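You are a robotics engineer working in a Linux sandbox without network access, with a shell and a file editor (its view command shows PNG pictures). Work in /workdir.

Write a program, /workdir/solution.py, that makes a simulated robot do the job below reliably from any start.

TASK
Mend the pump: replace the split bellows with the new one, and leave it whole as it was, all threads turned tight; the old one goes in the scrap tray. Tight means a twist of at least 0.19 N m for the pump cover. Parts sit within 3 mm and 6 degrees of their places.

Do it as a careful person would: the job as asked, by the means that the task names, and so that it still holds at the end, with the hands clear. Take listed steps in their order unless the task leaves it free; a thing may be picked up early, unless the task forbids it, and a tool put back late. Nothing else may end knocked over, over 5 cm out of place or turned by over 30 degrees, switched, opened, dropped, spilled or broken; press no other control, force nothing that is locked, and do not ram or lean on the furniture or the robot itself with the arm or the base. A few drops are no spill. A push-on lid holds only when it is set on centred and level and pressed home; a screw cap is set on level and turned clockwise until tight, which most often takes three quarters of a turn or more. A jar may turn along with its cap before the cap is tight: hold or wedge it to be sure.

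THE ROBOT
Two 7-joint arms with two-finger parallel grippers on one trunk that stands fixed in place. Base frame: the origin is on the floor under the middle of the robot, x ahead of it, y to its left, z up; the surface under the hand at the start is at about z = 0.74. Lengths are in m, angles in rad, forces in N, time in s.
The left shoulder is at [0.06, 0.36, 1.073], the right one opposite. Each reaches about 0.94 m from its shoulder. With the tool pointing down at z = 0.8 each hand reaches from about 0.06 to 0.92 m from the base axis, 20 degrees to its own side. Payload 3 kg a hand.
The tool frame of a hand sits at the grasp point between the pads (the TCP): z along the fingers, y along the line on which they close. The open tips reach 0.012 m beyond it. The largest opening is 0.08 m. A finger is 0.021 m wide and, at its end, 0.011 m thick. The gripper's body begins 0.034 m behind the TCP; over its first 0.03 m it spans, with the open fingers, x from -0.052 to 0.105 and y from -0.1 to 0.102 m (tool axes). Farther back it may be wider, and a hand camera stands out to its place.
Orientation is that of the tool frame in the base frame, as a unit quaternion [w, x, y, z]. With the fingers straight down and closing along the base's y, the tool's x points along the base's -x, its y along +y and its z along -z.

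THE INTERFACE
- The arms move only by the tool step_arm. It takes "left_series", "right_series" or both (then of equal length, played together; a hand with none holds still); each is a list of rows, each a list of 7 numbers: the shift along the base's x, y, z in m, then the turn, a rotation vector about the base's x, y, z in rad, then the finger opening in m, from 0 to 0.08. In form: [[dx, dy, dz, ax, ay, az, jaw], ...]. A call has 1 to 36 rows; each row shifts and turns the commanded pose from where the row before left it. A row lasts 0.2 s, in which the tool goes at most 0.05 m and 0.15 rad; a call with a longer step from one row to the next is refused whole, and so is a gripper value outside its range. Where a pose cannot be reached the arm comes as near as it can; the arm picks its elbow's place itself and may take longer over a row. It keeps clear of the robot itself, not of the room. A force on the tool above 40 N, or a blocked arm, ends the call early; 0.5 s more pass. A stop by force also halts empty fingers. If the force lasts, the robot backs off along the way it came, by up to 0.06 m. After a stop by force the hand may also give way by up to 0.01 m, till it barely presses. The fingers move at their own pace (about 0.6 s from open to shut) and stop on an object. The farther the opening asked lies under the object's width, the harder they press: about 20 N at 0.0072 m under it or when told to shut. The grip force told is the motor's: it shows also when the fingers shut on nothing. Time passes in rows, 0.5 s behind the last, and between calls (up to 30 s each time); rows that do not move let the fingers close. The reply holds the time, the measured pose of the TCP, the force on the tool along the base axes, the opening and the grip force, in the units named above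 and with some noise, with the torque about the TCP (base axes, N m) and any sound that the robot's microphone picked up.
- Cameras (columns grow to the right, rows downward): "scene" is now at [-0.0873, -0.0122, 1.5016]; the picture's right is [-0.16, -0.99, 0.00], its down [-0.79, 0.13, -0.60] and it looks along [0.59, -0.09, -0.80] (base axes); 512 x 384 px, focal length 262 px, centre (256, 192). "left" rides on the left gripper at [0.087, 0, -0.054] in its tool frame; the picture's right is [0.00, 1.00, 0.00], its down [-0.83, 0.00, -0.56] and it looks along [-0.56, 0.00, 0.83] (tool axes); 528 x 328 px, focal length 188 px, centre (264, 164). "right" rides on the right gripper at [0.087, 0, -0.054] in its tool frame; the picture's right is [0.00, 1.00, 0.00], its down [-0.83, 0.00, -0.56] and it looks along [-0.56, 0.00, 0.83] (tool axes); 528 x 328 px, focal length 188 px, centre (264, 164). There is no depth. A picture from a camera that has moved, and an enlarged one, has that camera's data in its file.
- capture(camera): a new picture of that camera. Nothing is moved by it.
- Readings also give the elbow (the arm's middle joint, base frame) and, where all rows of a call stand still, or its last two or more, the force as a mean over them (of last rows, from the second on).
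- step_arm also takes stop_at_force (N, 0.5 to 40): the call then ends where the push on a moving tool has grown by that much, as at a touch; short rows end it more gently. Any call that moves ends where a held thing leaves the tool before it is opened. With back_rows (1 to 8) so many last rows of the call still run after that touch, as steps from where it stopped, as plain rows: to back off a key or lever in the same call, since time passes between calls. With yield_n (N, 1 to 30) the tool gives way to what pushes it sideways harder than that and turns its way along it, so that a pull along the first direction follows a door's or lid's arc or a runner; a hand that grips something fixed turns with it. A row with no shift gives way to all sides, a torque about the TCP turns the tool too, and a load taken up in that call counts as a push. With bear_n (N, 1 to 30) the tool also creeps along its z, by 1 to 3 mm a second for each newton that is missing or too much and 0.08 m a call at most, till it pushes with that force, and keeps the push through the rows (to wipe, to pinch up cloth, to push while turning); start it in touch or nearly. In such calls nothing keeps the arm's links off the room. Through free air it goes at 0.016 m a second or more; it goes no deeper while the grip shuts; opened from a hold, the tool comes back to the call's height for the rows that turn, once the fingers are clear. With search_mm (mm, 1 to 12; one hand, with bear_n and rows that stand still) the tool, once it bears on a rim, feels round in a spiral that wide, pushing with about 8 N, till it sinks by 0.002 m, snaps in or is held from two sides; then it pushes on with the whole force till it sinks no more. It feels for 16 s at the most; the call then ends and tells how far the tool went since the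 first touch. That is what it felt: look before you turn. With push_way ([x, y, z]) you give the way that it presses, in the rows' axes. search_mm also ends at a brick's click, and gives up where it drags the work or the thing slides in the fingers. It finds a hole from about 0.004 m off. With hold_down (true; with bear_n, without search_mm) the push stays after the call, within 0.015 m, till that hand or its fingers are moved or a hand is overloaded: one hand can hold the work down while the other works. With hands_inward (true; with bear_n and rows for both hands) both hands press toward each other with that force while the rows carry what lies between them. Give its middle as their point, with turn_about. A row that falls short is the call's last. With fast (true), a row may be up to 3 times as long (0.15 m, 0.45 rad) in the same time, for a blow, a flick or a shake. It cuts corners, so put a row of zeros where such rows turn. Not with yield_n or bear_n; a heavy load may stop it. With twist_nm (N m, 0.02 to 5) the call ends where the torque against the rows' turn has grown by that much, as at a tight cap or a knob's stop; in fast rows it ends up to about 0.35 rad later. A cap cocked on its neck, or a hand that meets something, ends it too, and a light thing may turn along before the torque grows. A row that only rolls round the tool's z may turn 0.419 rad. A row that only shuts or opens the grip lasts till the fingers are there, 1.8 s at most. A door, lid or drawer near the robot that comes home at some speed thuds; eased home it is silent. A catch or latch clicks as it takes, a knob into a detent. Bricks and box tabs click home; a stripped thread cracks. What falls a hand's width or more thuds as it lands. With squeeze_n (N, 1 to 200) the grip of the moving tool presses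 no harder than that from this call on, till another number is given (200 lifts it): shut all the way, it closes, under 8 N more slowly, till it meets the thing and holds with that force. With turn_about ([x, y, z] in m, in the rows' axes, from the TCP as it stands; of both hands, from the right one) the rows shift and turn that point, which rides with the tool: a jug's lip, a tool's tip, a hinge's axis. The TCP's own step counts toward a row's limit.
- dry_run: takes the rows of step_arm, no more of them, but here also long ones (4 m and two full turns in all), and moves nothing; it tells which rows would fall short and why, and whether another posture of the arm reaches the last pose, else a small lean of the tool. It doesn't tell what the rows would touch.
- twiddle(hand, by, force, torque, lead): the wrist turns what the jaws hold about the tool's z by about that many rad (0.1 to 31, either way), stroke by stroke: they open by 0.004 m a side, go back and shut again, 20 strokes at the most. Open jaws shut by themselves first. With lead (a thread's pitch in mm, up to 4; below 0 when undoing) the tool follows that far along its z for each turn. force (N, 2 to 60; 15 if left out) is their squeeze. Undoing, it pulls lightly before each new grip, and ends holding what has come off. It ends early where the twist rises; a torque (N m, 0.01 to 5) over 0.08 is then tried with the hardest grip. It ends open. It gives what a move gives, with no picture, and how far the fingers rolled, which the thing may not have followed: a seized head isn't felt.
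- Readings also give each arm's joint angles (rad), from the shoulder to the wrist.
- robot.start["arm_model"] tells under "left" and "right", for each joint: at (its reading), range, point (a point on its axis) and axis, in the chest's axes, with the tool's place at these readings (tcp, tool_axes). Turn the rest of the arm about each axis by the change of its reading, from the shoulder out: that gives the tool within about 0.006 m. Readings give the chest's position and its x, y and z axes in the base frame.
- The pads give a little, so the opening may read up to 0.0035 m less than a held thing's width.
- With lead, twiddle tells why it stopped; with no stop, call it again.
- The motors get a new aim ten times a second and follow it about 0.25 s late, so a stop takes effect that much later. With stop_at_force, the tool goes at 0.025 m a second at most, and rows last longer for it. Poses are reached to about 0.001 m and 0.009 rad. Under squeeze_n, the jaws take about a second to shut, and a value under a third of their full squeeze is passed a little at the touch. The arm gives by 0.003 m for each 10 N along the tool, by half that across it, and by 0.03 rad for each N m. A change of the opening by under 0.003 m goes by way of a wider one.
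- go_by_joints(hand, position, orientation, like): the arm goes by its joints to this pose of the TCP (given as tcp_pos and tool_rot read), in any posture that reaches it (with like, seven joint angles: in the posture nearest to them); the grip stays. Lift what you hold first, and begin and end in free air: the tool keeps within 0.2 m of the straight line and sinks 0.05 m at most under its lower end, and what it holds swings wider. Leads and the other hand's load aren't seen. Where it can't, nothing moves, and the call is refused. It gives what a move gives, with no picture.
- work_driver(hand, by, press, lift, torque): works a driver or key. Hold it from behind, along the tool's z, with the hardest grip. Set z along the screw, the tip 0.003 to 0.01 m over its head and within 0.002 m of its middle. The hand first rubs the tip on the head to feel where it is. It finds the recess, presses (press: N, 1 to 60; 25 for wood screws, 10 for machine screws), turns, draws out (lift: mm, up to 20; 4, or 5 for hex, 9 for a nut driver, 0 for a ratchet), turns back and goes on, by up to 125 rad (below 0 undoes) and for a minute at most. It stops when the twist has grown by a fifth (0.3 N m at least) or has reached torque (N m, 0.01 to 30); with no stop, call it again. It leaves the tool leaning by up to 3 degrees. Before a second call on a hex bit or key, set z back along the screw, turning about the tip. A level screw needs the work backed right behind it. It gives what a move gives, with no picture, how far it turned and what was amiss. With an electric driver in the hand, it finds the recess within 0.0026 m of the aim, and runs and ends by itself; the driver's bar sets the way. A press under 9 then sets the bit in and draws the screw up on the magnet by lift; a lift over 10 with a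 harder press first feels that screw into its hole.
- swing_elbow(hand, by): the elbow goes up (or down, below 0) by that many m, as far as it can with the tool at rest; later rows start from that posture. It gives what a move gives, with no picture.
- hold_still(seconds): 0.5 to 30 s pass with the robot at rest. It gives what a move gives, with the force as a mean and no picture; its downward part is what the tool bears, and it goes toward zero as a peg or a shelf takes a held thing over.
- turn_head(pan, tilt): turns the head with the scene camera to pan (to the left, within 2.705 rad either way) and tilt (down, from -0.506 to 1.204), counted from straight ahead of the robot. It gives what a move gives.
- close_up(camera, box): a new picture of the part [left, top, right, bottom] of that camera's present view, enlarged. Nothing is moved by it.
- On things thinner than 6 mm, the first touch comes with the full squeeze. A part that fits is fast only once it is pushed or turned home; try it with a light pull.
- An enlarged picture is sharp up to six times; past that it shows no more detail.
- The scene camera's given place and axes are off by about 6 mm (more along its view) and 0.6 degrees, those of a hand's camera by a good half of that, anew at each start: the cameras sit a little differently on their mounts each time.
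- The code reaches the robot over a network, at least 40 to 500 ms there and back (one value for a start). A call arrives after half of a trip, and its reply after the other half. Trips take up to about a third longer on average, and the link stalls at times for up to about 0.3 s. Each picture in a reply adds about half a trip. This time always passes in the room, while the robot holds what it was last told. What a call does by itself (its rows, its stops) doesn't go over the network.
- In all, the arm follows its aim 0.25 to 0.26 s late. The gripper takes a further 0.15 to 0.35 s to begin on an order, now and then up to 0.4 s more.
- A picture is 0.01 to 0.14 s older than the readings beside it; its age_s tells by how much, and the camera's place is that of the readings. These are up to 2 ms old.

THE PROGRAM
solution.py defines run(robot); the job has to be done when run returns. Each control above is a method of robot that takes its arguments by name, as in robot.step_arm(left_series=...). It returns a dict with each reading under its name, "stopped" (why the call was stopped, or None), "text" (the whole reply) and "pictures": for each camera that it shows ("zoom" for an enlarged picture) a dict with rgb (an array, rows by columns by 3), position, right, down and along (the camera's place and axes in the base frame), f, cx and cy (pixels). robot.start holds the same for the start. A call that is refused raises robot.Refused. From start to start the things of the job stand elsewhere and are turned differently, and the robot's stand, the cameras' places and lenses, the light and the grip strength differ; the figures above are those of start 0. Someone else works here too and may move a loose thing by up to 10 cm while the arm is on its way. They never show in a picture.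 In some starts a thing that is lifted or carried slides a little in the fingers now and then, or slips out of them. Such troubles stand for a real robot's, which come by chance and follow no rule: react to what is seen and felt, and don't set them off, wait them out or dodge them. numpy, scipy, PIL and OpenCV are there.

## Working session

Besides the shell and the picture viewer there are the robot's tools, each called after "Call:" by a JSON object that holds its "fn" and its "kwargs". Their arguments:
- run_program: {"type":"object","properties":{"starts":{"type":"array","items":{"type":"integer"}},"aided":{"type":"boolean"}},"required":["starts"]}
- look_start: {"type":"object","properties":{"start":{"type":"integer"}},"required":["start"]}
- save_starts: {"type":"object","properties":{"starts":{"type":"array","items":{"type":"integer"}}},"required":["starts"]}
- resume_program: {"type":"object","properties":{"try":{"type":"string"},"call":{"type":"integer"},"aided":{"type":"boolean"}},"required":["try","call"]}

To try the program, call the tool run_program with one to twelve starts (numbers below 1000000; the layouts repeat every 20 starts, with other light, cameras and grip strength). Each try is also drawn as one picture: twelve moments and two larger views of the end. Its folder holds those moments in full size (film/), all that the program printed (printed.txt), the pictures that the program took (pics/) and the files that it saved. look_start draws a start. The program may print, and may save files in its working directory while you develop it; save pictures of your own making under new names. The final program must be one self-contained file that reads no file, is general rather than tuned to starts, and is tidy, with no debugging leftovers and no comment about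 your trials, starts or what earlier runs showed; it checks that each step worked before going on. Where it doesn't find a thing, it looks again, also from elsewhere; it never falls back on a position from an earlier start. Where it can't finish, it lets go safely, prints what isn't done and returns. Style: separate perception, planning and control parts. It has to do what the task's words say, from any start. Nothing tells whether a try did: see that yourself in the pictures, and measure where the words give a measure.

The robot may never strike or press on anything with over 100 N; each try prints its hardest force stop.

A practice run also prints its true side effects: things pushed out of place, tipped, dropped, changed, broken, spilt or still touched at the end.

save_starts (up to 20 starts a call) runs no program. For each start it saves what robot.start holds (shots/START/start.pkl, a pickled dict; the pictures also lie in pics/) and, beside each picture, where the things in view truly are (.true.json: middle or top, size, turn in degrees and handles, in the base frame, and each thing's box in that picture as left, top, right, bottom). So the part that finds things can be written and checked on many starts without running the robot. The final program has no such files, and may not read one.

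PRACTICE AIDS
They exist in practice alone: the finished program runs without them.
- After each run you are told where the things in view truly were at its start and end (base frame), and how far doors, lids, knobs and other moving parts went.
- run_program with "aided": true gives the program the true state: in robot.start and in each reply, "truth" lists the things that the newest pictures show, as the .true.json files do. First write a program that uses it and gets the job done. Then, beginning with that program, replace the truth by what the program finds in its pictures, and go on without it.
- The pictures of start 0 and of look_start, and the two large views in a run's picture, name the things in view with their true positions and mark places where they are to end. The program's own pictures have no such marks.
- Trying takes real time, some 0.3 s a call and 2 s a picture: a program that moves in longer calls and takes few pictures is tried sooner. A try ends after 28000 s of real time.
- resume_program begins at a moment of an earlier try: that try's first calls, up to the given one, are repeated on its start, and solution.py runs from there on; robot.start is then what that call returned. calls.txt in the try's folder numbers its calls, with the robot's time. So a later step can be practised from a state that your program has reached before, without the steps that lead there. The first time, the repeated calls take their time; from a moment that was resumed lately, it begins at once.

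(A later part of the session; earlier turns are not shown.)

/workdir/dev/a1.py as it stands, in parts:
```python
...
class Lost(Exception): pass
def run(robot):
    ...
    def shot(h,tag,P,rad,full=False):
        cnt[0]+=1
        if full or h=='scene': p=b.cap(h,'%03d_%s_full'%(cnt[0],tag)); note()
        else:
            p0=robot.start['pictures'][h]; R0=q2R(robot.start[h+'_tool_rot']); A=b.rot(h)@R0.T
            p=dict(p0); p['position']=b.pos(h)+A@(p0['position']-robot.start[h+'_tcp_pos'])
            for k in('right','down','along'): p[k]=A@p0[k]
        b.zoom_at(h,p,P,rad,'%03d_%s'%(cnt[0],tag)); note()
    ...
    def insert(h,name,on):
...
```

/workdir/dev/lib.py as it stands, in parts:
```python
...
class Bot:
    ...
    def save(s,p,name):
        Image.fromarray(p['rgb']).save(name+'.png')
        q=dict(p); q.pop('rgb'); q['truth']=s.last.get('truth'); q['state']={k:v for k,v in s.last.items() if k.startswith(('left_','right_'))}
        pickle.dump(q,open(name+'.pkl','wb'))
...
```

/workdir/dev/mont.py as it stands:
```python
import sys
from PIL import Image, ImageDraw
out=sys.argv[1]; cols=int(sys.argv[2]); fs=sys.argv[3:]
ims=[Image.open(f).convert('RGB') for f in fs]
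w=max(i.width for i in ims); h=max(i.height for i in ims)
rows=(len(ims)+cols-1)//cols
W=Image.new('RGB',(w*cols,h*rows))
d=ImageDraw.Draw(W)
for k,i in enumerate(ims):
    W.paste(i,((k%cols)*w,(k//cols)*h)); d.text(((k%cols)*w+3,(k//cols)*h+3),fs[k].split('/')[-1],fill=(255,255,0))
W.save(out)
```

Call:
{"fn": "run_program", "kwargs": {"starts": [0,3,4,6,8,13,15,17], "aided": true}}

```text
start 0: the program ran to its end; ended at 356 s after 263 calls; force stops 0; side effects: none; picture: runs/013_start0/film.png
truly, at the start (base frame, m): new bellows middle [0.561, -0.054, 0.763], turned -6.0 degrees; pump button middle [0.48, -0.22, 0.818], turned -90.0 degrees; pump cover middle [0.48, -0.22, 0.814], turned -90.0 degrees; scrap tray top [0.408, -0.026, 0.744], turned -92.0 degrees; leaflet middle [0.761, -0.082, 0.873], turned -83.0 degrees; scrap tray middle [0.408, -0.026, 0.755], turned -92.0 degrees; pump lid housing middle [0.47, -0.22, 0.779], turned -90.0 degrees
truly, at the end (base frame, m): new bellows middle [0.479, -0.222, 0.778], turned -7.0 degrees; pump button middle [0.479, -0.22, 0.818], turned -91.0 degrees; pump cover middle [0.479, -0.22, 0.814], turned 5.0 degrees; split bellows middle [0.409, -0.025, 0.767], turned -89.0 degrees; scrap tray top [0.408, -0.026, 0.744], turned -92.0 degrees; pump lid housing middle [0.469, -0.22, 0.779], turned -90.0 degrees; scrap tray middle [0.408, -0.026, 0.755], turned -92.0 degrees; leaflet middle [0.761, -0.082, 0.873], turned -83.0 degrees
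truly, parts that move: cream spares box left inner wall turns from 90 (shut) to 0 (open) degrees: 0 at the start, 0 to 0 on the way, 0 at the end; cream spares box left back ear turns from 90 (shut) to 0 (open) degrees: 0 at the start, 0 to 0 on the way, 0 at the end; cream spares box left outer wall turns from 90 (shut) to 0 (open) degrees: -0 at the start, -0 to -0 on the way, -0 at the end; cream spares box left lid wing turns from 90 (shut) to 0 (open) degrees: 0 at the start, 0 to 0 on the way, 0 at the end; cream spares box left front ear turns from 90 (shut) to 0 (open) degrees: -0 at the start, -0 to -0 on the way, -0 at the end
     T pump cover [0.479, -0.22, 0.814] [0.12, 0.12, 0.026] 5.0 0 [0.801, 0.828]

start 3: the program ran to its end; ended at 413 s after 304 calls; force stops 0; side effects: none; picture: runs/013_start3/film.png
truly, at the start (base frame, m): new bellows middle [0.702, 0.114, 0.763], turned 7.0 degrees; pump button middle [0.63, -0.07, 0.818], turned -90.0 degrees; pump cover middle [0.63, -0.07, 0.814], turned -90.0 degrees; scrap tray top [0.56, 0.207, 0.744], turned -98.0 degrees; pump lid housing middle [0.62, -0.07, 0.779], turned -90.0 degrees; scrap tray middle [0.56, 0.207, 0.755], turned -98.0 degrees
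truly, at the end (base frame, m): new bellows middle [0.628, -0.072, 0.778], turned 7.0 degrees; pump button middle [0.629, -0.071, 0.818], turned -105.0 degrees; pump cover middle [0.63, -0.071, 0.814], turned 2.0 degrees; split bellows middle [0.56, 0.207, 0.767], turned -89.0 degrees; scrap tray top [0.56, 0.207, 0.744], turned -98.0 degrees; pump lid housing middle [0.62, -0.071, 0.779], turned -90.0 degrees; scrap tray middle [0.56, 0.207, 0.755], turned -98.0 degrees; leaflet middle [0.986, -0.041, 0.873], turned -97.0 degrees
truly, parts that move: cream spares box left inner wall turns from 90 (shut) to 0 (open) degrees: 0 at the start, 0 to 0 on the way, 0 at the end; cream spares box left wall top turns from 90 (shut) to 0 (open) degrees: 0 at the start, 0 to 0 on the way, 0 at the end; cream spares box left front ear turns from 90 (shut) to 0 (open) degrees: -0 at the start, -0 to -0 on the way, -0 at the end; cream spares box left back ear turns from 90 (shut) to 0 (open) degrees: 0 at the start, 0 to 0 on the way, 0 at the end; cream spares box left outer wall turns from 90 (shut) to 0 (open) degrees: -0 at the start, -0 to -0 on the way, -0 at the end; cream spares box left lid wing turns from 90 (shut) to 0 (open) degrees: 0 at the start, 0 to 0 on the way, 0 at the end
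     T pump cover [0.63, -0.071, 0.814] [0.12, 0.12, 0.026] 2.0 0 [0.801, 0.828]

start 4: the program ran to its end; ended at 378 s after 296 calls; force stops 0; side effects: none; picture: runs/013_start4/film.png
truly, at the start (base frame, m): new bellows middle [0.763, 0.124, 0.763], turned 122.0 degrees; pump button middle [0.63, -0.07, 0.818], turned -90.0 degrees; pump cover middle [0.63, -0.07, 0.814], turned -90.0 degrees; scrap tray top [0.564, 0.165, 0.744], turned -114.0 degrees; pump lid housing middle [0.62, -0.07, 0.779], turned -90.0 degrees; scrap tray middle [0.564, 0.165, 0.755], turned -114.0 degrees
truly, at the end (base frame, m): new bellows middle [0.63, -0.074, 0.778], turned 121.0 degrees; pump button middle [0.63, -0.073, 0.818], turned -91.0 degrees; pump cover middle [0.63, -0.071, 0.814], turned 10.0 degrees; split bellows middle [0.567, 0.165, 0.767], turned -89.0 degrees; scrap tray top [0.564, 0.165, 0.744], turned -114.0 degrees; pump lid housing middle [0.62, -0.071, 0.779], turned -90.0 degrees; scrap tray middle [0.564, 0.165, 0.755], turned -114.0 degrees; leaflet middle [0.976, -0.038, 0.873], turned -93.0 degrees
truly, parts that move: cream spares box left inner wall turns from 90 (shut) to 0 (open) degrees: 0 at the start, 0 to 0 on the way, 0 at the end; cream spares box left front ear turns from 90 (shut) to 0 (open) degrees: -0 at the start, -0 to -0 on the way, -0 at the end; cream spares box left wall top turns from 90 (shut) to 0 (open) degrees: 0 at the start, 0 to 0 on the way, 0 at the end; cream spares box left back ear turns from 90 (shut) to 0 (open) degrees: 0 at the start, 0 to 0 on the way, 0 at the end; cream spares box left outer wall turns from 90 (shut) to 0 (open) degrees: -0 at the start, -0 to -0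 on the way, -0 at the end; cream spares box left lid wing turns from 90 (shut) to 0 (open) degrees: 0 at the start, 0 to 0 on the way, 0 at the end
SLID pressure plate carry [ 0.0004 -0.0007  0.0022] 0 0.0452
TOUCH pressure plate -0.002
     T pump cover [0.63, -0.071, 0.814] [0.12, 0.12, 0.026] 10.0 0 [0.801, 0.828]

start 6: the program ran to its end; ended at 462 s after 300 calls; force stops 1, the hardest at 40 N; side effects: none; picture: runs/013_start6/film.png
truly, at the start (base frame, m): new bellows middle [0.68, 0.187, 0.763], turned 58.0 degrees; pump button middle [0.53, -0.07, 0.818], turned -90.0 degrees; pump cover middle [0.53, -0.07, 0.814], turned -90.0 degrees; scrap tray top [0.462, 0.201, 0.744], turned -102.0 degrees; scrap tray middle [0.462, 0.201, 0.755], turned -102.0 degrees; pump lid housing middle [0.52, -0.07, 0.779], turned -90.0 degrees; leaflet middle [0.894, 0.025, 0.873], turned -86.0 degrees
truly, at the end (base frame, m): new bellows middle [0.529, -0.067, 0.778], turned 61.0 degrees; pump button middle [0.529, -0.068, 0.818], turned -83.0 degrees; pump cover middle [0.53, -0.069, 0.814], turned 6.0 degrees; split bellows middle [0.463, 0.199, 0.767], turned -89.0 degrees; scrap tray top [0.462, 0.201, 0.744], turned -102.0 degrees; pump lid housing middle [0.52, -0.069, 0.779], turned -89.0 degrees; scrap tray middle [0.462, 0.201, 0.755], turned -102.0 degrees; leaflet middle [0.894, 0.025, 0.873], turned -86.0 degrees
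truly, parts that move: cream spares box left inner wall turns from 90 (shut) to 0 (open) degrees: 0 at the start, 0 to 0 on the way, 0 at the end; cream spares box left wall top turns from 90 (shut) to 0 (open) degrees: 0 at the start, 0 to 0 on the way, 0 at the end; cream spares box left front ear turns from 90 (shut) to 0 (open) degrees: -0 at the start, -0 to -0 on the way, -0 at the end; cream spares box left outer wall turns from 90 (shut) to 0 (open) degrees: -0 at the start, -0 to -0 on the way, -0 at the end; cream spares box left back ear turns from 90 (shut) to 0 (open) degrees: 0 at the start, 0 to 0 on the way, 0 at the end; cream spares box left lid wing turns from 90 (shut) to 0 (open) degrees: 0 at the start, 0 to 0 on the way, 0 at the end
LOST valve spring lift {'name': 'valve spring', 'centre': [0.497, -0.315, 0.75], 'size': [0.014, 0.013, 0.02], 'yaw': -105.0, 'tilt': 0, 'foot_top_z': [0.74, 0.76]} [ 0.4619 -0.2702  0.8563] 0.0
     T valve spring [0.497, -0.315, 0.75] [0.014, 0.013, 0.02] -105.0 0 [0.74, 0.76]
     T pump cover [0.53, -0.069, 0.814] [0.12, 0.12, 0.026] 6.0 0 [0.801, 0.828]

start 8: the program ran to its end; ended at 338 s after 264 calls; force stops 0; side effects: none; picture: runs/013_start8/film.png
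truly, at the start (base frame, m): new bellows middle [0.622, 0.04, 0.763], turned 38.0 degrees; pump button middle [0.48, -0.12, 0.818], turned -90.0 degrees; pump cover middle [0.48, -0.12, 0.814], turned -90.0 degrees; scrap tray top [0.437, 0.109, 0.744], turned -72.0 degrees; pump lid housing middle [0.47, -0.12, 0.779], turned -90.0 degrees; scrap tray middle [0.437, 0.109, 0.755], turned -72.0 degrees; leaflet middle [0.824, -0.194, 0.873], turned -84.0 degrees
truly, at the end (base frame, m): new bellows middle [0.481, -0.119, 0.778], turned 38.0 degrees; pump button middle [0.48, -0.119, 0.818], turned -89.0 degrees; pump cover middle [0.481, -0.119, 0.814], turned 5.0 degrees; split bellows middle [0.437, 0.109, 0.767], turned -90.0 degrees; scrap tray top [0.437, 0.109, 0.744], turned -72.0 degrees; pump lid housing middle [0.471, -0.12, 0.779], turned -89.0 degrees; scrap tray middle [0.437, 0.109, 0.755], turned -72.0 degrees; leaflet middle [0.824, -0.194, 0.873], turned -84.0 degrees
truly, parts that move: cream spares box left inner wall turns from 90 (shut) to 0 (open) degrees: 0 at the start, 0 to 0 on the way, 0 at the end; cream spares box left back ear turns from 90 (shut) to 0 (open) degrees: 0 at the start, 0 to 0 on the way, 0 at the end; cream spares box left outer wall turns from 90 (shut) to 0 (open) degrees: -0 at the start, -0 to -0 on the way, -0 at the end; cream spares box left lid wing turns from 90 (shut) to 0 (open) degrees: 0 at the start, 0 to 0 on the way, 0 at the end; cream spares box left front ear turns from 90 (shut) to 0 (open) degrees: -0 at the start, -0 to -0 on the way, -0 at the end
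     T pump cover [0.481, -0.119, 0.814] [0.12, 0.12, 0.026] 5.0 0 [0.801, 0.828]

start 13: the program ran to its end; ended at 438 s after 285 calls; force stops 0; side effects: none; picture: runs/013_start13/film.png
truly, at the start (base frame, m): new bellows middle [0.711, 0.213, 0.763], turned -61.0 degrees; pump button middle [0.63, -0.02, 0.818], turned -90.0 degrees; pump cover middle [0.63, -0.02, 0.814], turned -90.0 degrees; scrap tray top [0.523, 0.243, 0.744], turned -89.0 degrees; pump lid housing middle [0.62, -0.02, 0.779], turned -90.0 degrees; scrap tray middle [0.523, 0.243, 0.755], turned -89.0 degrees
truly, at the end (base frame, m): new bellows middle [0.628, -0.022, 0.778], turned -63.0 degrees; pump button middle [0.629, -0.021, 0.818], turned -92.0 degrees; pump cover middle [0.63, -0.021, 0.814], turned 5.0 degrees; split bellows middle [0.522, 0.244, 0.767], turned -89.0 degrees; scrap tray top [0.523, 0.243, 0.744], turned -89.0 degrees; pump lid housing middle [0.62, -0.021, 0.779], turned -91.0 degrees; scrap tray middle [0.523, 0.243, 0.755], turned -89.0 degrees; leaflet middle [0.981, -0.027, 0.873], turned -86.0 degrees
truly, parts that move: cream spares box left inner wall turns from 90 (shut) to 0 (open) degrees: 0 at the start, 0 to 0 on the way, 0 at the end; cream spares box left front ear turns from 90 (shut) to 0 (open) degrees: -0 at the start, -0 to -0 on the way, -0 at the end; cream spares box left outer wall turns from 90 (shut) to 0 (open) degrees: -0 at the start, -0 to -0 on the way, -0 at the end; cream spares box left back ear turns from 90 (shut) to 0 (open) degrees: 0 at the start, 0 to 0 on the way, 0 at the end; cream spares box left lid wing turns from 90 (shut) to 0 (open) degrees: 0 at the start, 0 to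 0 on the way, 0 at the end
insert vent valve short by 0.0052 drift [0.0002 0.0003]
     T pump cover [0.63, -0.021, 0.814] [0.12, 0.12, 0.026] 5.0 0 [0.801, 0.828]

start 15: the program ran to its end; ended at 387 s after 270 calls; force stops 0; side effects: none; picture: runs/013_start15/film.png
truly, at the start (base frame, m): new bellows middle [0.741, -0.051, 0.763], turned 12.0 degrees; pump button middle [0.63, -0.22, 0.818], turned -90.0 degrees; pump cover middle [0.63, -0.22, 0.814], turned -90.0 degrees; scrap tray top [0.555, -0.02, 0.744], turned -66.0 degrees; scrap tray middle [0.555, -0.02, 0.755], turned -66.0 degrees; pump lid housing middle [0.62, -0.22, 0.779], turned -90.0 degrees
truly, at the end (base frame, m): new bellows middle [0.631, -0.22, 0.778], turned 9.0 degrees; pump button middle [0.63, -0.22, 0.818], turned -84.0 degrees; pump cover middle [0.631, -0.221, 0.814], turned 4.0 degrees; split bellows middle [0.555, -0.02, 0.767], turned -89.0 degrees; scrap tray top [0.555, -0.02, 0.744], turned -66.0 degrees; pump lid housing middle [0.621, -0.221, 0.779], turned -90.0 degrees; scrap tray middle [0.555, -0.02, 0.755], turned -66.0 degrees; leaflet middle [0.949, -0.32, 0.873], turned -86.0 degrees
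truly, parts that move: cream spares box left inner wall turns from 90 (shut) to 0 (open) degrees: 0 at the start, 0 to 0 on the way, 0 at the end; cream spares box left back ear turns from 90 (shut) to 0 (open) degrees: 0 at the start, 0 to 0 on the way, 0 at the end; cream spares box left outer wall turns from 90 (shut) to 0 (open) degrees: -0 at the start, -0 to -0 on the way, -0 at the end; cream spares box left front ear turns from 90 (shut) to 0 (open) degrees: -0 at the start, -0 to -0 on the way, -0 at the end
SLID new bellows lift [ 0.0001 -0.0003 -0.0086] 1 0.0307
SLID new bellows carry [ 0.0004 -0.0005 -0.0087] 1 0.0307
     T pump cover [0.631, -0.221, 0.814] [0.12, 0.12, 0.026] 4.0 0 [0.801, 0.828]

start 17: the program ran to its end; ended at 353 s after 272 calls; force stops 0; side effects: none; picture: runs/013_start17/film.png
truly, at the start (base frame, m): new bellows middle [0.636, 0.001, 0.763], turned -112.0 degrees; pump button middle [0.43, -0.22, 0.818], turned -90.0 degrees; pump cover middle [0.43, -0.22, 0.814], turned -90.0 degrees; scrap tray top [0.407, 0.017, 0.744], turned -67.0 degrees; scrap tray middle [0.407, 0.017, 0.755], turned -67.0 degrees; pump lid housing middle [0.42, -0.22, 0.779], turned -90.0 degrees; leaflet middle [0.776, -0.298, 0.873], turned -101.0 degrees
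truly, at the end (base frame, m): new bellows middle [0.428, -0.22, 0.778], turned -111.0 degrees; pump button middle [0.428, -0.218, 0.818], turned -90.0 degrees; pump cover middle [0.429, -0.219, 0.814], turned 7.0 degrees; split bellows middle [0.407, 0.018, 0.767], turned -89.0 degrees; scrap tray top [0.407, 0.017, 0.744], turned -67.0 degrees; pump lid housing middle [0.419, -0.22, 0.779], turned -89.0 degrees; scrap tray middle [0.407, 0.017, 0.755], turned -67.0 degrees; leaflet middle [0.776, -0.298, 0.873], turned -101.0 degrees
truly, parts that move: cream spares box left inner wall turns from 90 (shut) to 0 (open) degrees: 0 at the start, 0 to 0 on the way, 0 at the end; cream spares box left back ear turns from 90 (shut) to 0 (open) degrees: 0 at the start, 0 to 0 on the way, 0 at the end; cream spares box left outer wall turns from 90 (shut) to 0 (open) degrees: -0 at the start, -0 to -0 on the way, -0 at the end; cream spares box left lid wing turns from 90 (shut) to 0 (open) degrees: 0 at the start, 0 to 0 on the way, 0 at the end; cream spares box left front ear turns from 90 (shut) to 0 (open) degrees: -0 at the start, -0 to -0 on the way, -0 at the end
SLID pump cover lift [-0.0049  0.0002  0.0011] 0 0.057
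SLID pump cover carry [-0.0044  0.0004  0.0013] 0 0.057
insert pump cover short by 0.0013 drift [-0.0013  0.0011]
     T pump cover [0.429, -0.219, 0.814] [0.12, 0.12, 0.026] 7.0 0 [0.801, 0.828]
```

```bash
cd /workdir/runs; python3 - <<'EOF'
import pickle,glob
for f in sorted(glob.glob('013_start6/*.pkl')):
    p=pickle.load(open(f,'rb'))
    for t in p['truth']:
        if t['name']=='valve spring' and 'spring' in f or t['name']=='valve spring' and 'lost' in f: print(f,t['centre'],t['yaw'],p['state']['right_tcp_pos'],p['state']['right_opening'])
EOF
python3 ../dev/mont.py ../m2.png 4 013_start{0,3,13,17}/004_*.png  013_start{4,6,8,15}/006_*.png 013_start{0,3,13,17}/*_parked_spring.png 013_start{4,6,8,15}/0[23]*_find_valve.png
```

```text
013_start6/015_find_spring.pkl [0.53, -0.069, 0.814] -89.0 [0.5308, -0.0695, 0.8823] 0.0346
013_start6/016_held_spring.pkl [0.53, -0.068, 0.847] -89.0 [0.5298, -0.0687, 0.8564] 0.0139
013_start6/017_held_spring.pkl [0.461, -0.27, 0.846] -89.0 [0.4607, -0.2705, 0.8553] 0.0139
013_start6/018_parked_spring.pkl [0.461, -0.271, 0.75] -89.0 [0.4624, -0.2714, 0.8197] 0.0344
013_start6/050_find_spring.pkl [0.461, -0.271, 0.75] -89.0 [0.4597, -0.2717, 0.8195] 0.0345
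013_start6/050_find_spring_full.pkl [0.461, -0.271, 0.75] -89.0 [0.4597, -0.2717, 0.8195] 0.0345
013_start6/051_held_spring.pkl [0.497, -0.315, 0.75] -105.0 [0.4619, -0.2702, 0.8563] 0.0
013_start6/052_lost.pkl [0.497, -0.315, 0.75] -105.0 [0.4616, -0.2721, 0.9286] 0.0796
013_start6/052_lost_full.pkl [0.497, -0.315, 0.75] -105.0 [0.4616, -0.2721, 0.9286] 0.0796
013_start6/053_find_spring.pkl [0.497, -0.315, 0.75] -105.0 [0.4954, -0.316, 0.8205] 0.0475
013_start6/053_find_spring_full.pkl [0.497, -0.315, 0.75] -105.0 [0.4954, -0.316, 0.8205] 0.0475
013_start6/054_held_spring.pkl [0.497, -0.315, 0.848] -106.0 [0.4973, -0.3156, 0.8562] 0.0132
013_start6/055_held_spring.pkl [0.529, -0.07, 0.85] -106.0 [0.5285, -0.0707, 0.858] 0.0132
013_start6/056_in_spring.pkl [0.53, -0.069, 0.814] -107.0 [0.5287, -0.0684, 0.8835] 0.0351Traceback (most recent call last):
  File "/workdir/runs/../dev/mont.py", line 4, in <module>
    ims=[Image.open(f).convert('RGB') for f in fs]
         ~~~~~~~~~~^^^
    fp = builtins.open(filename, "rb")
FileNotFoundError: [Errno 2] No such file or directory: '013_start4/0[23]*_find_valve.png'
```

View /workdir/m2.png

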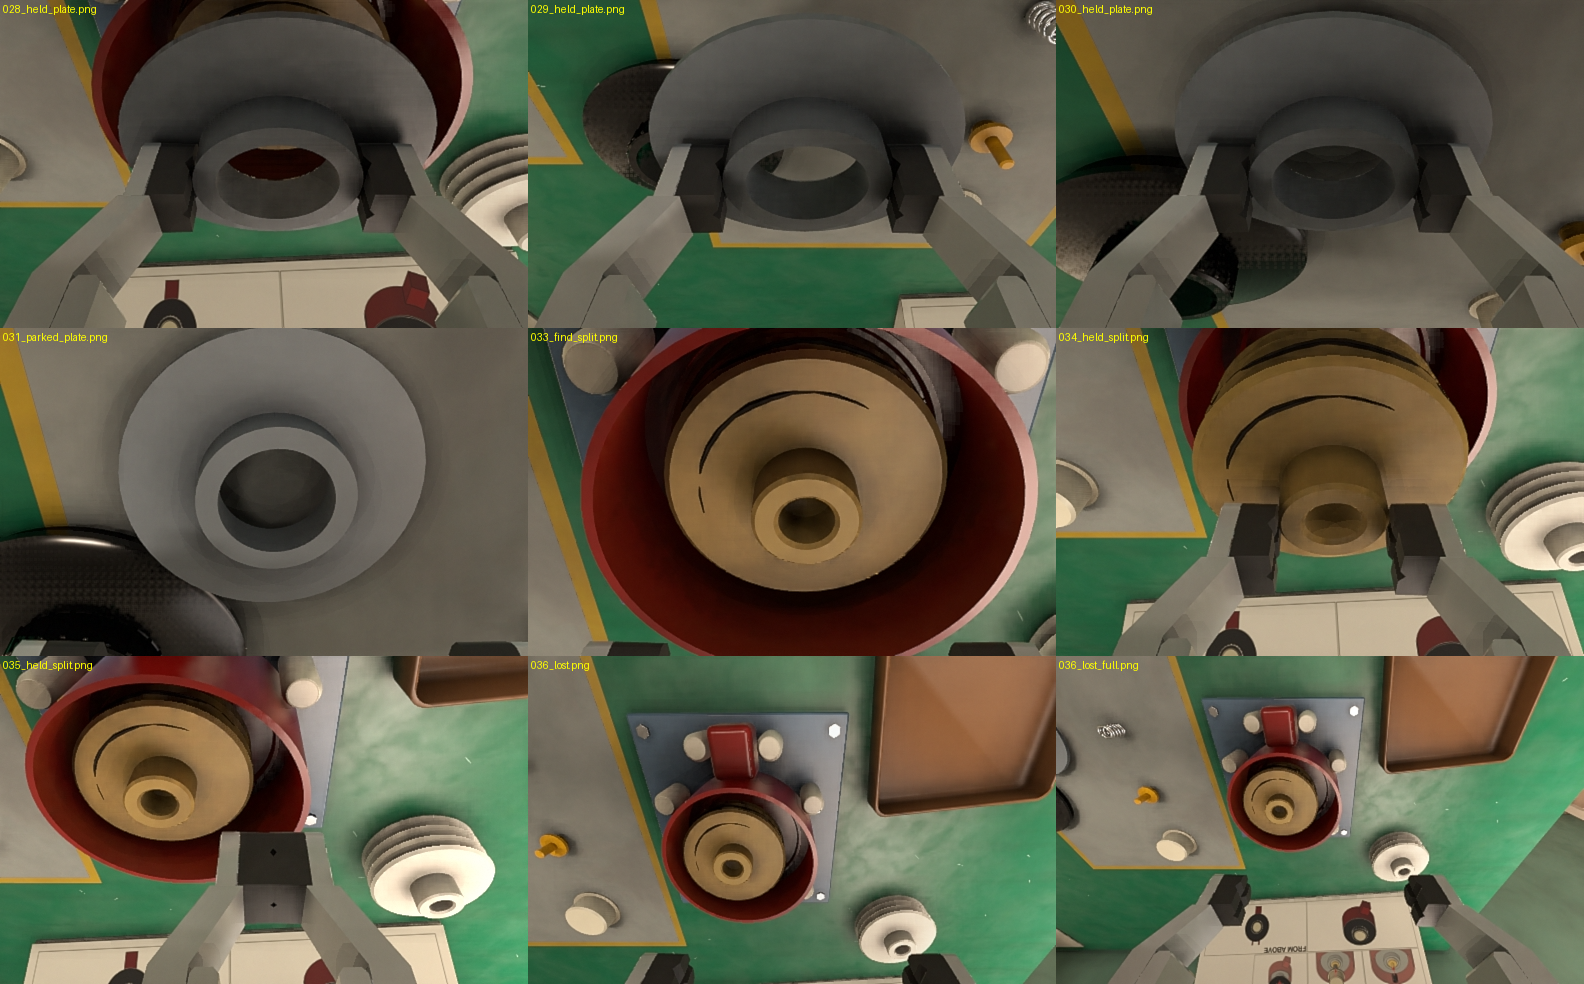

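```bash
cd /workdir; sed -i 's/^out=sys.argv\[1\]; cols=int(sys.argv\[2\]); fs=sys.argv\[3:\]/import os\nout=sys.argv[1]; cols=int(sys.argv[2]); fs=[f for f in sys.argv[3:] if os.path.exists(f)]\nif os.path.exists(out): os.remove(out)/; s/^W.save(out)/if W.width>1600: W=W.resize((1600,W.height*1600\/\/W.width),Image.LANCZOS)\nW.save(out)/' dev/mont.py; cd runs; grep -n -B14 -A3 "$(python3 - <<'EOF'
L=[l.split() for l in open('013_start6/calls.txt')]
z=[l for l in L if l[3]=='close_up']
print('^'+z[50][0]+' ')
EOF
)" 013_start6/calls.txt | tr '\n' ';'; tail -32 013_start6/calls.txt | tr '\n' ';'; python3 ../dev/mont.py ../m2.png 4 013_start{0,3,13,17}/004_*.png  013_start{4,6,8,15}/006_*.png 013_start{0,3,13,17}/*_parked_spring.png 013_start{4,6,8,15}/*_in_spring.png
```

```text
203-203 311.6 s step_arm;204-204 314.0 s step_arm;205-205 315.3 s step_arm;206-206 316.5 s step_arm;207-207 316.8 s close_up;208-208 319.1 s step_arm;209-209 320.3 s step_arm;210-210 320.5 s capture;211-211 321.1 s close_up;212-212 322.6 s step_arm;213-213 323.6 s step_arm;214-214 324.6 s step_arm;215-215 329.0 s step_arm;216-216 331.2 s step_arm;217:217 331.5 s close_up;218-218 333.4 s step_arm;219-219 334.5 s step_arm;220-220 334.8 s capture;269 403.6 s step_arm;270 404.6 s step_arm;271 408.6 s step_arm;272 410.1 s step_arm;273 411.2 s step_arm;274 411.5 s close_up;275 413.0 s step_arm;276 415.5 s step_arm;277 416.5 s step_arm;278 417.4 s step_arm;279 418.4 s step_arm;280 419.4 s step_arm;281 421.3 s step_arm;282 428.5 s step_arm;283 429.9 s step_arm;284 430.9 s step_arm;285 433.3 s step_arm;286 434.3 s step_arm;287 435.2 s step_arm;288 436.2 s step_arm;289 438.1 s step_arm;290 445.3 s step_arm;291 447.2 s step_arm;292 448.2 s step_arm;293 450.6 s step_arm;294 451.6 s step_arm;295 452.6 s step_arm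;296 454.5 s step_arm;297 458.8 s step_arm;298 460.2 s step_arm;299 461.4 s step_arm;300 461.7 s close_up;
```

View /workdir/m2.png

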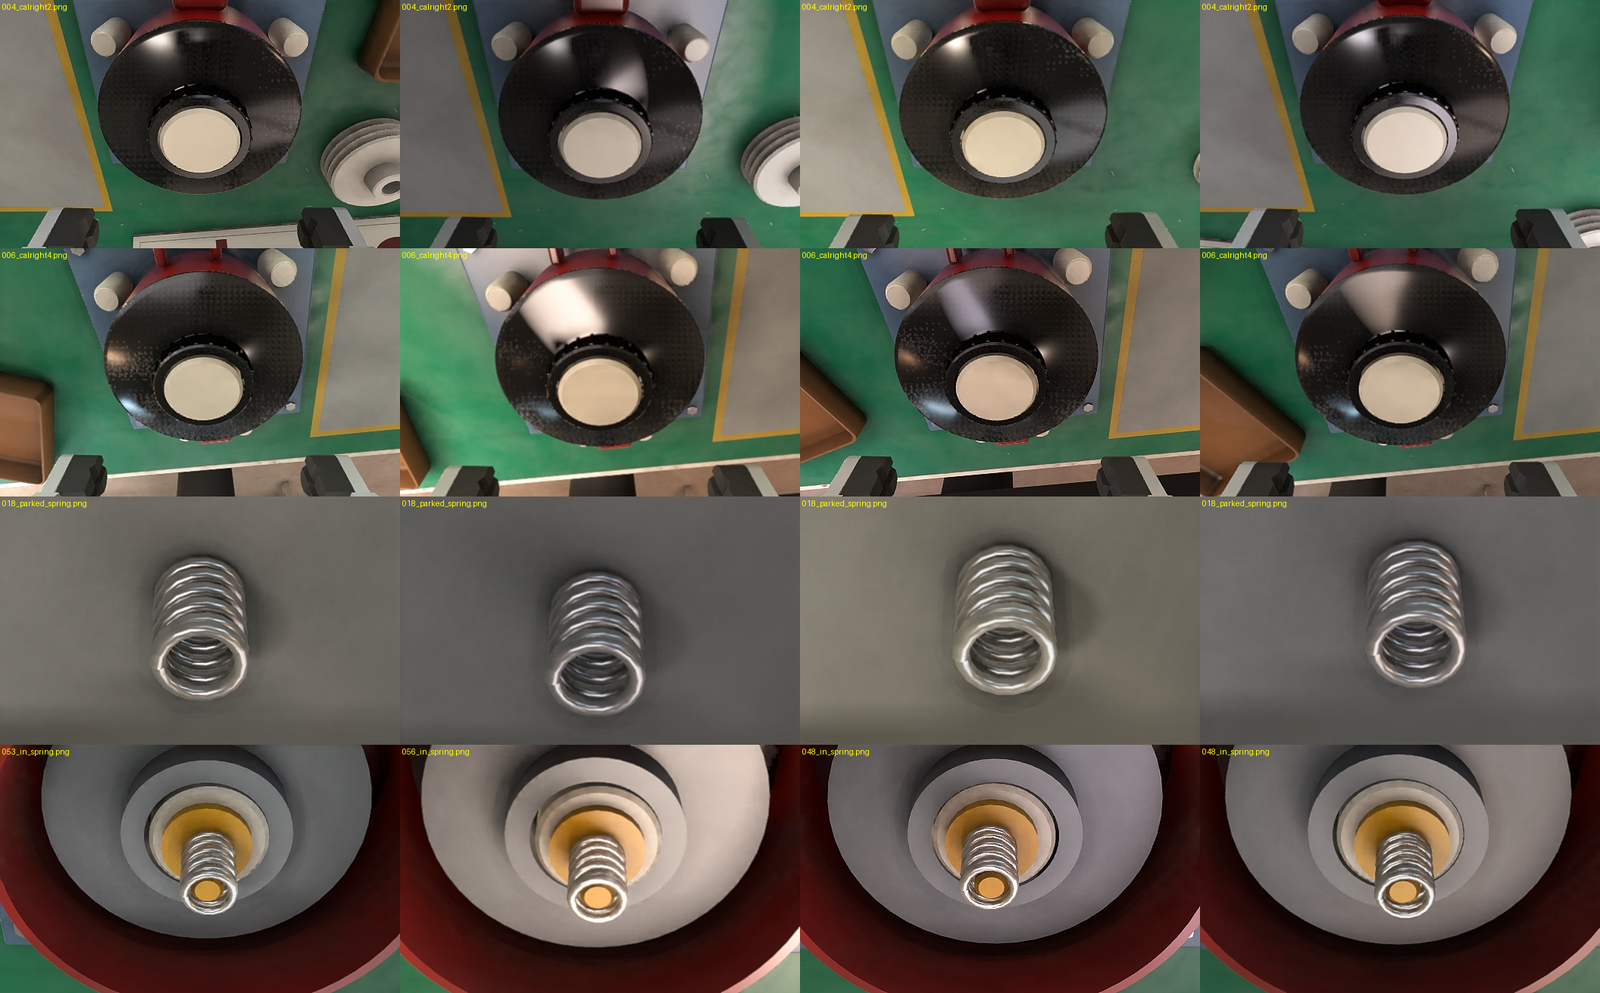

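```bash
cd /workdir; cat > dev/eng.py <<'EOF'
import cv2
import numpy as np
from scipy.optimize import least_squares
from scipy.spatial.transform import Rotation

MM = 0.001
UP = np.array([0.0, 0.0, 1.0])

def unit(v):
    v = np.asarray(v, float)
    return v / (np.linalg.norm(v, axis=-1, keepdims=True) + 1e-12)

def rotation(vector):
    return Rotation.from_rotvec(vector).as_matrix()

def turning(a, b):
    """The shortest rotation that takes direction a to direction b."""
    axis = np.cross(a, b)
    if np.linalg.norm(axis) < 1e-9:
        axis = np.cross(a, np.roll(a, 1) + [0.3, 0.1, 0.2]) * 1e-9
    return rotation(axis / np.linalg.norm(axis) * np.arctan2(np.linalg.norm(axis), np.dot(a, b)))

class Shape:
    CELL = 0.25 * MM
    def __init__(self, profile, rings=None):
        self.profile = np.array(profile, float) * MM
        self.rings = self.profile[self.profile[:, 0] > 0] if rings is None else np.array(rings, float) * MM
        self.radius, self.height = self.profile.max(axis=0)
        grid = np.zeros((int(self.height / self.CELL) + 9, int(self.radius / self.CELL) + 9), np.uint8)
        cv2.fillPoly(grid, [np.round(self.profile / self.CELL + [0, 4]).astype(np.int32)], 1)
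        self.solid = cv2.erode(grid, np.ones((3, 3), np.uint8)) > 0

    def contains(self, points):
        row = np.clip(np.round(points[..., 2] / self.CELL).astype(int) + 4, 0, self.solid.shape[0] - 1)
        column = np.minimum(np.round(np.hypot(points[..., 0], points[..., 1]) / self.CELL).astype(int), self.solid.shape[1] - 1)
        return self.solid[row, column]

    def edges(self, eye, spacing):
        points, tangents, ids = [], [], []
        for k,(r, z) in enumerate(self.rings):
            angle = np.linspace(0, 2 * np.pi, max(24, int(2 * np.pi * r / spacing)), endpoint=False)
            points.append(np.column_stack([r * np.cos(angle), r * np.sin(angle), z + 0 * angle]))
            tangents.append(np.column_stack([-np.sin(angle), np.cos(angle), 0 * angle]))
            ids.append(np.full(len(angle),k))
        bearing, distance = np.arctan2(eye[1], eye[0]), np.hypot(eye[0], eye[1])
        for (r0, z0), (r1, z1) in zip(self.profile, self.profile[1:]):
            if z1 - z0 < 2 * MM or r0 == 0:
                continue
            cosine = (r0 + (r1 - r0) * (eye[2] - z0) / (z1 - z0)) / max(distance, 1e-6)
            if abs(cosine) < 1:
                share = np.linspace(0.1, 0.9, max(2, int((z1 - z0) / spacing)))[:, None]
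                for angle in bearing + np.arccos(cosine) * np.array([-1, 1]):
                    a, b = (np.array([r * np.cos(angle), r * np.sin(angle), z]) for r, z in ((r0, z0), (r1, z1)))
                    points.append(a + share * (b - a))
                    tangents.append(np.tile(unit(b - a), (len(share), 1)))
                    ids.append(np.full(len(share),-1))
        return np.vstack(points), np.vstack(tangents), np.concatenate(ids)

class Body:
    def __init__(self, shape, foot, axis=UP):
        self.shape, self.foot, self.axis = shape, np.array(foot, float), unit(axis)
        self.frame = turning(UP, self.axis)
    def at(self, height): return self.foot + self.axis * height
    @property
    def middle(self): return self.at(self.shape.height / 2)
    @property
    def top(self): return self.at(self.shape.height)
    @property
    def tilt(self): return np.arccos(np.clip(self.axis[2], -1, 1))
    def moved(self, shift, turn=(0, 0, 0), about=None):
        about = self.middle if about is None else about
        spin = rotation(turn)
        return Body(self.shape, about + shift + spin @ (self.foot - about), spin @ self.axis)
    def contains(self, points):
        return self.shape.contains((points - self.foot) @ self.frame)

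class View:
    def __init__(self, picture, mount=np.zeros(6)):
        self.rgb = picture['rgb']
        self.f, self.centre = picture['f'], np.array([picture['cx'], picture['cy']]) - 0.5
        self.told = (np.array(picture['position']), Rotation.from_matrix(np.column_stack([picture['right'], picture['down'], picture['along']])).as_matrix())
        self.size = np.array(self.rgb.shape[1::-1])
        self.remount(mount)
        self._fields = {}
    def remount(self, mount):
        position, axes = self.told
        self.eye, self.axes = position + axes @ mount[:3], axes @ rotation(mount[3:])
    def project(self, points):
        local = (points - self.eye) @ self.axes
        return self.centre + self.f * local[..., :2] / np.maximum(local[..., 2:], 1e-3)
    def pixel_size(self, point):
        return (point - self.eye) @ self.axes[:, 2] / self.f
    def shows(self, pixels, border=3):
        return np.all((pixels >= border) & (pixels <= self.size - 1 - border), axis=-1)
    def sample(self, image, pixels):
        grid = pixels.reshape(-1, pixels.shape[-2], 2).astype(np.float32)
        return cv2.remap(image, grid, None, cv2.INTER_LINEAR).reshape(pixels.shape[:-1] + image.shape[2:])
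    def field(self, blur):
        if blur not in self._fields:
            image = cv2.GaussianBlur(np.sqrt(self.rgb.astype(np.float32) + 6), (0, 0), blur)
            gx, gy = (cv2.Scharr(image, cv2.CV_32F, *d, scale=2.5 * np.hypot(blur, 0.8) / 32) for d in ((1, 0), (0, 1)))
            self._fields[blur] = np.dstack([(gx * gx - gy * gy).mean(2), (2 * gx * gy).mean(2), (gx * gx + gy * gy).mean(2)])
        return self._fields[blur]

SIGHT_STEPS = np.concatenate([np.arange(0.5, 6, 0.5), np.arange(6, 130, 1.5)]) * MM

def outline(view, body, others=(), spacing=4):
    points, tangents, ids = body.shape.edges((view.eye - body.foot) @ body.frame, max(spacing * view.pixel_size(body.middle), 0.5 * MM))
    points, tangents = body.foot + points @ body.frame.T, tangents @ body.frame.T
    sight = points[:, None] + unit(view.eye - points)[:, None] * SIGHT_STEPS[:, None]
    seen = view.shows(view.project(points))
    for thing in (body, *others):
        seen[seen] = ~thing.contains(sight[seen]).any(axis=1)
    points = points[seen]
    along = unit(view.project(points + 0.1 * MM * tangents[seen]) - view.project(points))
    return points, along[:, ::-1] * [1, -1], ids[seen]

def doubled(normals):
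    return np.stack([normals[..., 0] ** 2 - normals[..., 1] ** 2, 2 * normals[..., 0] * normals[..., 1]], -1)

FAINT = 0.12
def agreement(view, pixels, normals, blur):
    field = view.sample(view.field(blur), pixels)
    return (field[..., :2] * doubled(normals)).sum(-1) / (field[..., 2] + FAINT ** 2)

def nearest_edges(view, points, normals, reach):
    steps = np.arange(-reach - 1, reach + 1.01, 0.5)
    pixels = view.project(points)
    field = view.sample(view.field(0.9), pixels[:, None] + steps[:, None] * normals[:, None])
    across = (field[..., :2] * doubled(normals)[:, None]).sum(-1)
    strength = np.sqrt(np.maximum(field[..., 2] + across, 0) / 2)
    a, b, c = strength[:, :-2], strength[:, 1:-1], strength[:, 2:]
    trust = np.maximum(across / (field[..., 2] + FAINT ** 2), 0)[:, 1:-1] ** 2 * ((b >= a) & (b > c))
    best = np.argmax(trust * b ** 0.5 * np.exp(-2 * (steps[1:-1] / reach) ** 2), axis=1)
    a, b, c, trust = (v[np.arange(len(best)), best] for v in (a, b, c, trust))
    offset = steps[best + 1] + 0.25 * np.clip((c - a) / np.maximum(2 * b - a - c, 1e-9), -1, 1)
    return pixels + offset[:, None] * normals, trust
EOF
cat > dev/shapes.py <<'EOF'
PROF={
'cover':[(23.5,9),(53,8),(53,0),(55.5,0),(55.5,7),(60,7),(60,10.5),(28.5,12.5),(28.5,25.5),(27.5,26.5),(23.5,26.5)],
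'button':[(0,18),(8,18),(8,0),(25.5,0),(25.5,2.5),(22,2.5),(22,22.5),(20.5,24),(0,24)],
'valve':[(0,0),(6,0),(7.5,1.5),(7.5,8),(12,8),(12,11),(3.5,11),(3.5,28),(2.7,29),(0,29)],
'spring':[(4.9,0),(6.75,0),(6.75,20),(4.9,20)],
'plate':[(17,0),(45,0),(45,3),(23,3),(23,14),(17,14)],
'bellows':[(0,0),(42,0),(44,2),(36,6.5),(44,11),(36,15.5),(44,20),(36,24.5),(44,29),(42,30),(16,30),(16,45),(15,46),(10,46),(8.5,44.5),(8.5,34),(0,34)],
'housing':[(0,0),(60,0),(60,58),(56.5,58),(56.5,5),(0,5)]}
EOF
cat > dev/data.py <<'EOF'
import sys,glob,pickle,os,json
sys.path.insert(0,'/workdir/dev')
import numpy as np, cv2
from PIL import Image
def load(f):
    p=pickle.load(open(f,'rb'))
    if 'rgb' not in p: p['rgb']=np.array(Image.open(f[:-4]+'.png').convert('RGB'))
    return p
NAME={'cover':'pump cover','button':'pump button','valve':'vent valve','spring':'valve spring','plate':'pressure plate','split':'split bellows','new':'new bellows','housing':'pump lid housing'}
def truth(p,n):
    for t in p['truth'] or []:
        if t['name']==NAME.get(n,n) and 'centre' in t: return t
def foot(p,n):
    t=truth(p,n)
    if t is None: return None
    c=np.array(t['centre']); c[2]=t['foot_top_z'][0]
    if n=='housing': c[0]+=0.01
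    return c
def draw(view,pts,scale=2,col=(0,255,0),im=None):
    if im is None: im=cv2.resize(view.rgb,None,fx=scale,fy=scale,interpolation=cv2.INTER_CUBIC)
    for u in (view.project(pts)+0.5)*scale-0.5: cv2.circle(im,(int(round(u[0])),int(round(u[1]))),1 if scale>1 else 0,col,-1)
    return im
def sheet(ims,cols,out='/workdir/m1.png',maxw=1600):
    h=max(i.shape[0] for i in ims); w=max(i.shape[1] for i in ims)
    W=np.zeros((h*((len(ims)+cols-1)//cols),w*cols,3),np.uint8)
    for k,i in enumerate(ims): W[k//cols*h:k//cols*h+i.shape[0],k%cols*w:k%cols*w+i.shape[1]]=i
    if W.shape[1]>maxw: W=cv2.resize(W,None,fx=maxw/W.shape[1],fy=maxw/W.shape[1],interpolation=cv2.INTER_AREA)
    Image.fromarray(W).save(out)
RUNS=sorted(glob.glob('/workdir/runs/01[23]_*'))
EOF
cat > dev/t_cal.py <<'EOF'
from data import *; from eng import *; from shapes import *
# global bundle: mounts per run, shared ring sizes; pump position from truth (exact at the start)
rings={'cover':[(60,7),(60,10.5)],'button':[(22,22.5),(20.5,24)]}
z0={'cover':0.801,'button':0.806}
def scan(v,b,others,half,step,blur):
    pts,nr,_=outline(v,b,others,8)
    a=np.arange(-half,half+1e-9,step); G=np.stack(np.meshgrid(a,a,[0.0],indexing='ij'),-1).reshape(-1,3)
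    return G,agreement(v,v.project(pts[None]+G[:,None]),nr[None],blur).mean(1)
runs=[]
for r in RUNS:
    ps=[load(f) for f in sorted(glob.glob(r+'/00[2-6]_calright?.pkl'))]
    P=foot(ps[0],'cover'); views=[View(p) for p in ps]
    B=[Body(Shape(PROF[n],rings[n]),[P[0],P[1],z0[n]]) for n in rings]
    sh=[]
    for v in views:
        G,s=scan(v,B[0],B[1:],0.012,0.0005,1.5); G,s2=scan(v,B[1],B[:1],0.012,0.0005,1.5); sh.append(G[np.argmax(s+s2)])
    def res(m):
        out=[]
        for v,d in zip(views,sh):
            v.remount(np.zeros(6)); t=v.project(B[1].top+d); v.remount(m); out+=list(v.project(B[1].top)-t)
        return np.r_[out,m[:3]/0.003,m[3:]/0.005]
    m=least_squares(res,np.zeros(6),x_scale=0.003).x
    runs.append([views,P,m])
def bodies(P,rings): return [Body(Shape(PROF[n],rings[n]),[P[0],P[1],z0[n]]) for n in rings]
for it,reach in enumerate([8,6,4,3,2.5,2,2]):
    M=[]
    for views,P,m in runs:
        B=bodies(P,rings); MM_=[]
        for v in views:
            v.remount(m)
            for bi,b in enumerate(B):
                pts,nr,ids=outline(v,b,[B[1-bi]]); k=ids>=0; pts,nr,ids=pts[k],nr[k],ids[k]
                t,w=nearest_edges(v,pts,nr,reach)
                MM_.append((v,unit((pts-b.foot)*[1,1,0]),b.foot,ids+2*bi,nr,t,w))
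        M.append(MM_)
    x0=np.r_[np.array(rings['cover']+rings['button']).ravel()*MM,np.concatenate([r[2] for r in runs])]
    def res(x,split=False):
        R=x[:8].reshape(4,2); out=[]
        for k,MM_ in enumerate(M):
            m=x[8+6*k:14+6*k]; o=[]
            for v,d,f,ids,nr,t,w in MM_:
                v.remount(m); o.append(((v.project(f+d*R[ids,:1]+UP*R[ids,1:])-t)*nr).sum(1)*w)
            out.append(np.concatenate(o))
        if split: return out
        return np.concatenate(out+[(x[:8]-x0[:8])/0.001, [(x[7]-0.024)/0.00002]])
    x=least_squares(res,x0,loss='cauchy',f_scale=reach/4,x_scale=0.001,max_nfev=8).x
    R=x[:8].reshape(4,2)/MM; rings={'cover':[tuple(a) for a in R[:2]],'button':[tuple(a) for a in R[2:]]}
    for k,r in enumerate(runs): r[2]=x[8+6*k:14+6*k]
    print(reach,np.round(R,2).tolist())
for r,name,o in zip(runs,RUNS,res(x,True)): print(name[-12:],np.round(r[2]*1000,1),'med|res|',np.round(np.median(np.abs(o[o!=0])),2))
pickle.dump({n:r[2] for n,r in zip(RUNS,runs)},open('/workdir/dev/mounts.pkl','wb'))
views,P,m=runs[3]; B=bodies(P,rings); ims=[]
for v in views[1:]:
    v.remount(m); ims.append(draw(v,np.vstack([outline(v,B[0],B[1:],8)[0],outline(v,B[1],B[:1],8)[0]])))
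sheet(ims,2)
EOF
time python3 dev/t_cal.py
```

```text
8 [[59.96, 9.55], [59.97, 10.58], [22.25, 23.05], [21.61, 23.99]]
6 [[59.91, 9.75], [59.94, 10.51], [22.22, 22.95], [22.11, 23.08]]
4 [[59.84, 9.66], [59.91, 10.49], [22.18, 22.92], [22.16, 22.95]]
3 [[59.63, 8.44], [59.88, 10.49], [22.15, 22.9], [22.14, 22.91]]
2.5 [[59.63, 8.44], [59.87, 10.52], [22.13, 22.92], [22.13, 22.93]]
2 [[59.63, 8.44], [59.86, 10.58], [22.12, 22.98], [22.12, 22.99]]
2 [[59.63, 8.44], [59.86, 10.62], [22.11, 23.05], [22.11, 23.05]]
s/012_start1 [-4.7  3.2  7.3 -2.1  5.7 -8.3] med|res| 0.36
/012_start16 [ -0.4  -1.3   4.4   1.1   1.1 -19.5] med|res| 0.44
s/013_start0 [ 1.1 -0.9 -0.8 -3.1 -0.5 -4.5] med|res| 0.47
/013_start13 [-2.2  0.6  2.2  6.2  5.8  0.5] med|res| 0.42
/013_start15 [ -0.3  -1.3   4.5  -1.2   6.9 -28.5] med|res| 0.57
/013_start17 [-1.9  0.3  3.3 -4.1 -2.8 -3.6] med|res| 0.35
s/013_start3 [-1.3 -1.6 -0.8  5.4  7.8 -8.4] med|res| 0.29
s/013_start4 [-2.8 -1.8 -4.  -9.2 -1.8 27.1] med|res| 0.52
s/013_start6 [-0.6 -1.3  3.2  1.1 -1.  10.9] med|res| 0.36
s/013_start8 [  2.4   2.7  -0.2  11.9   0.3 -11.4] med|res| 0.58
real	1m30.652s
user	1m36.615s
sys	0m2.344s
```

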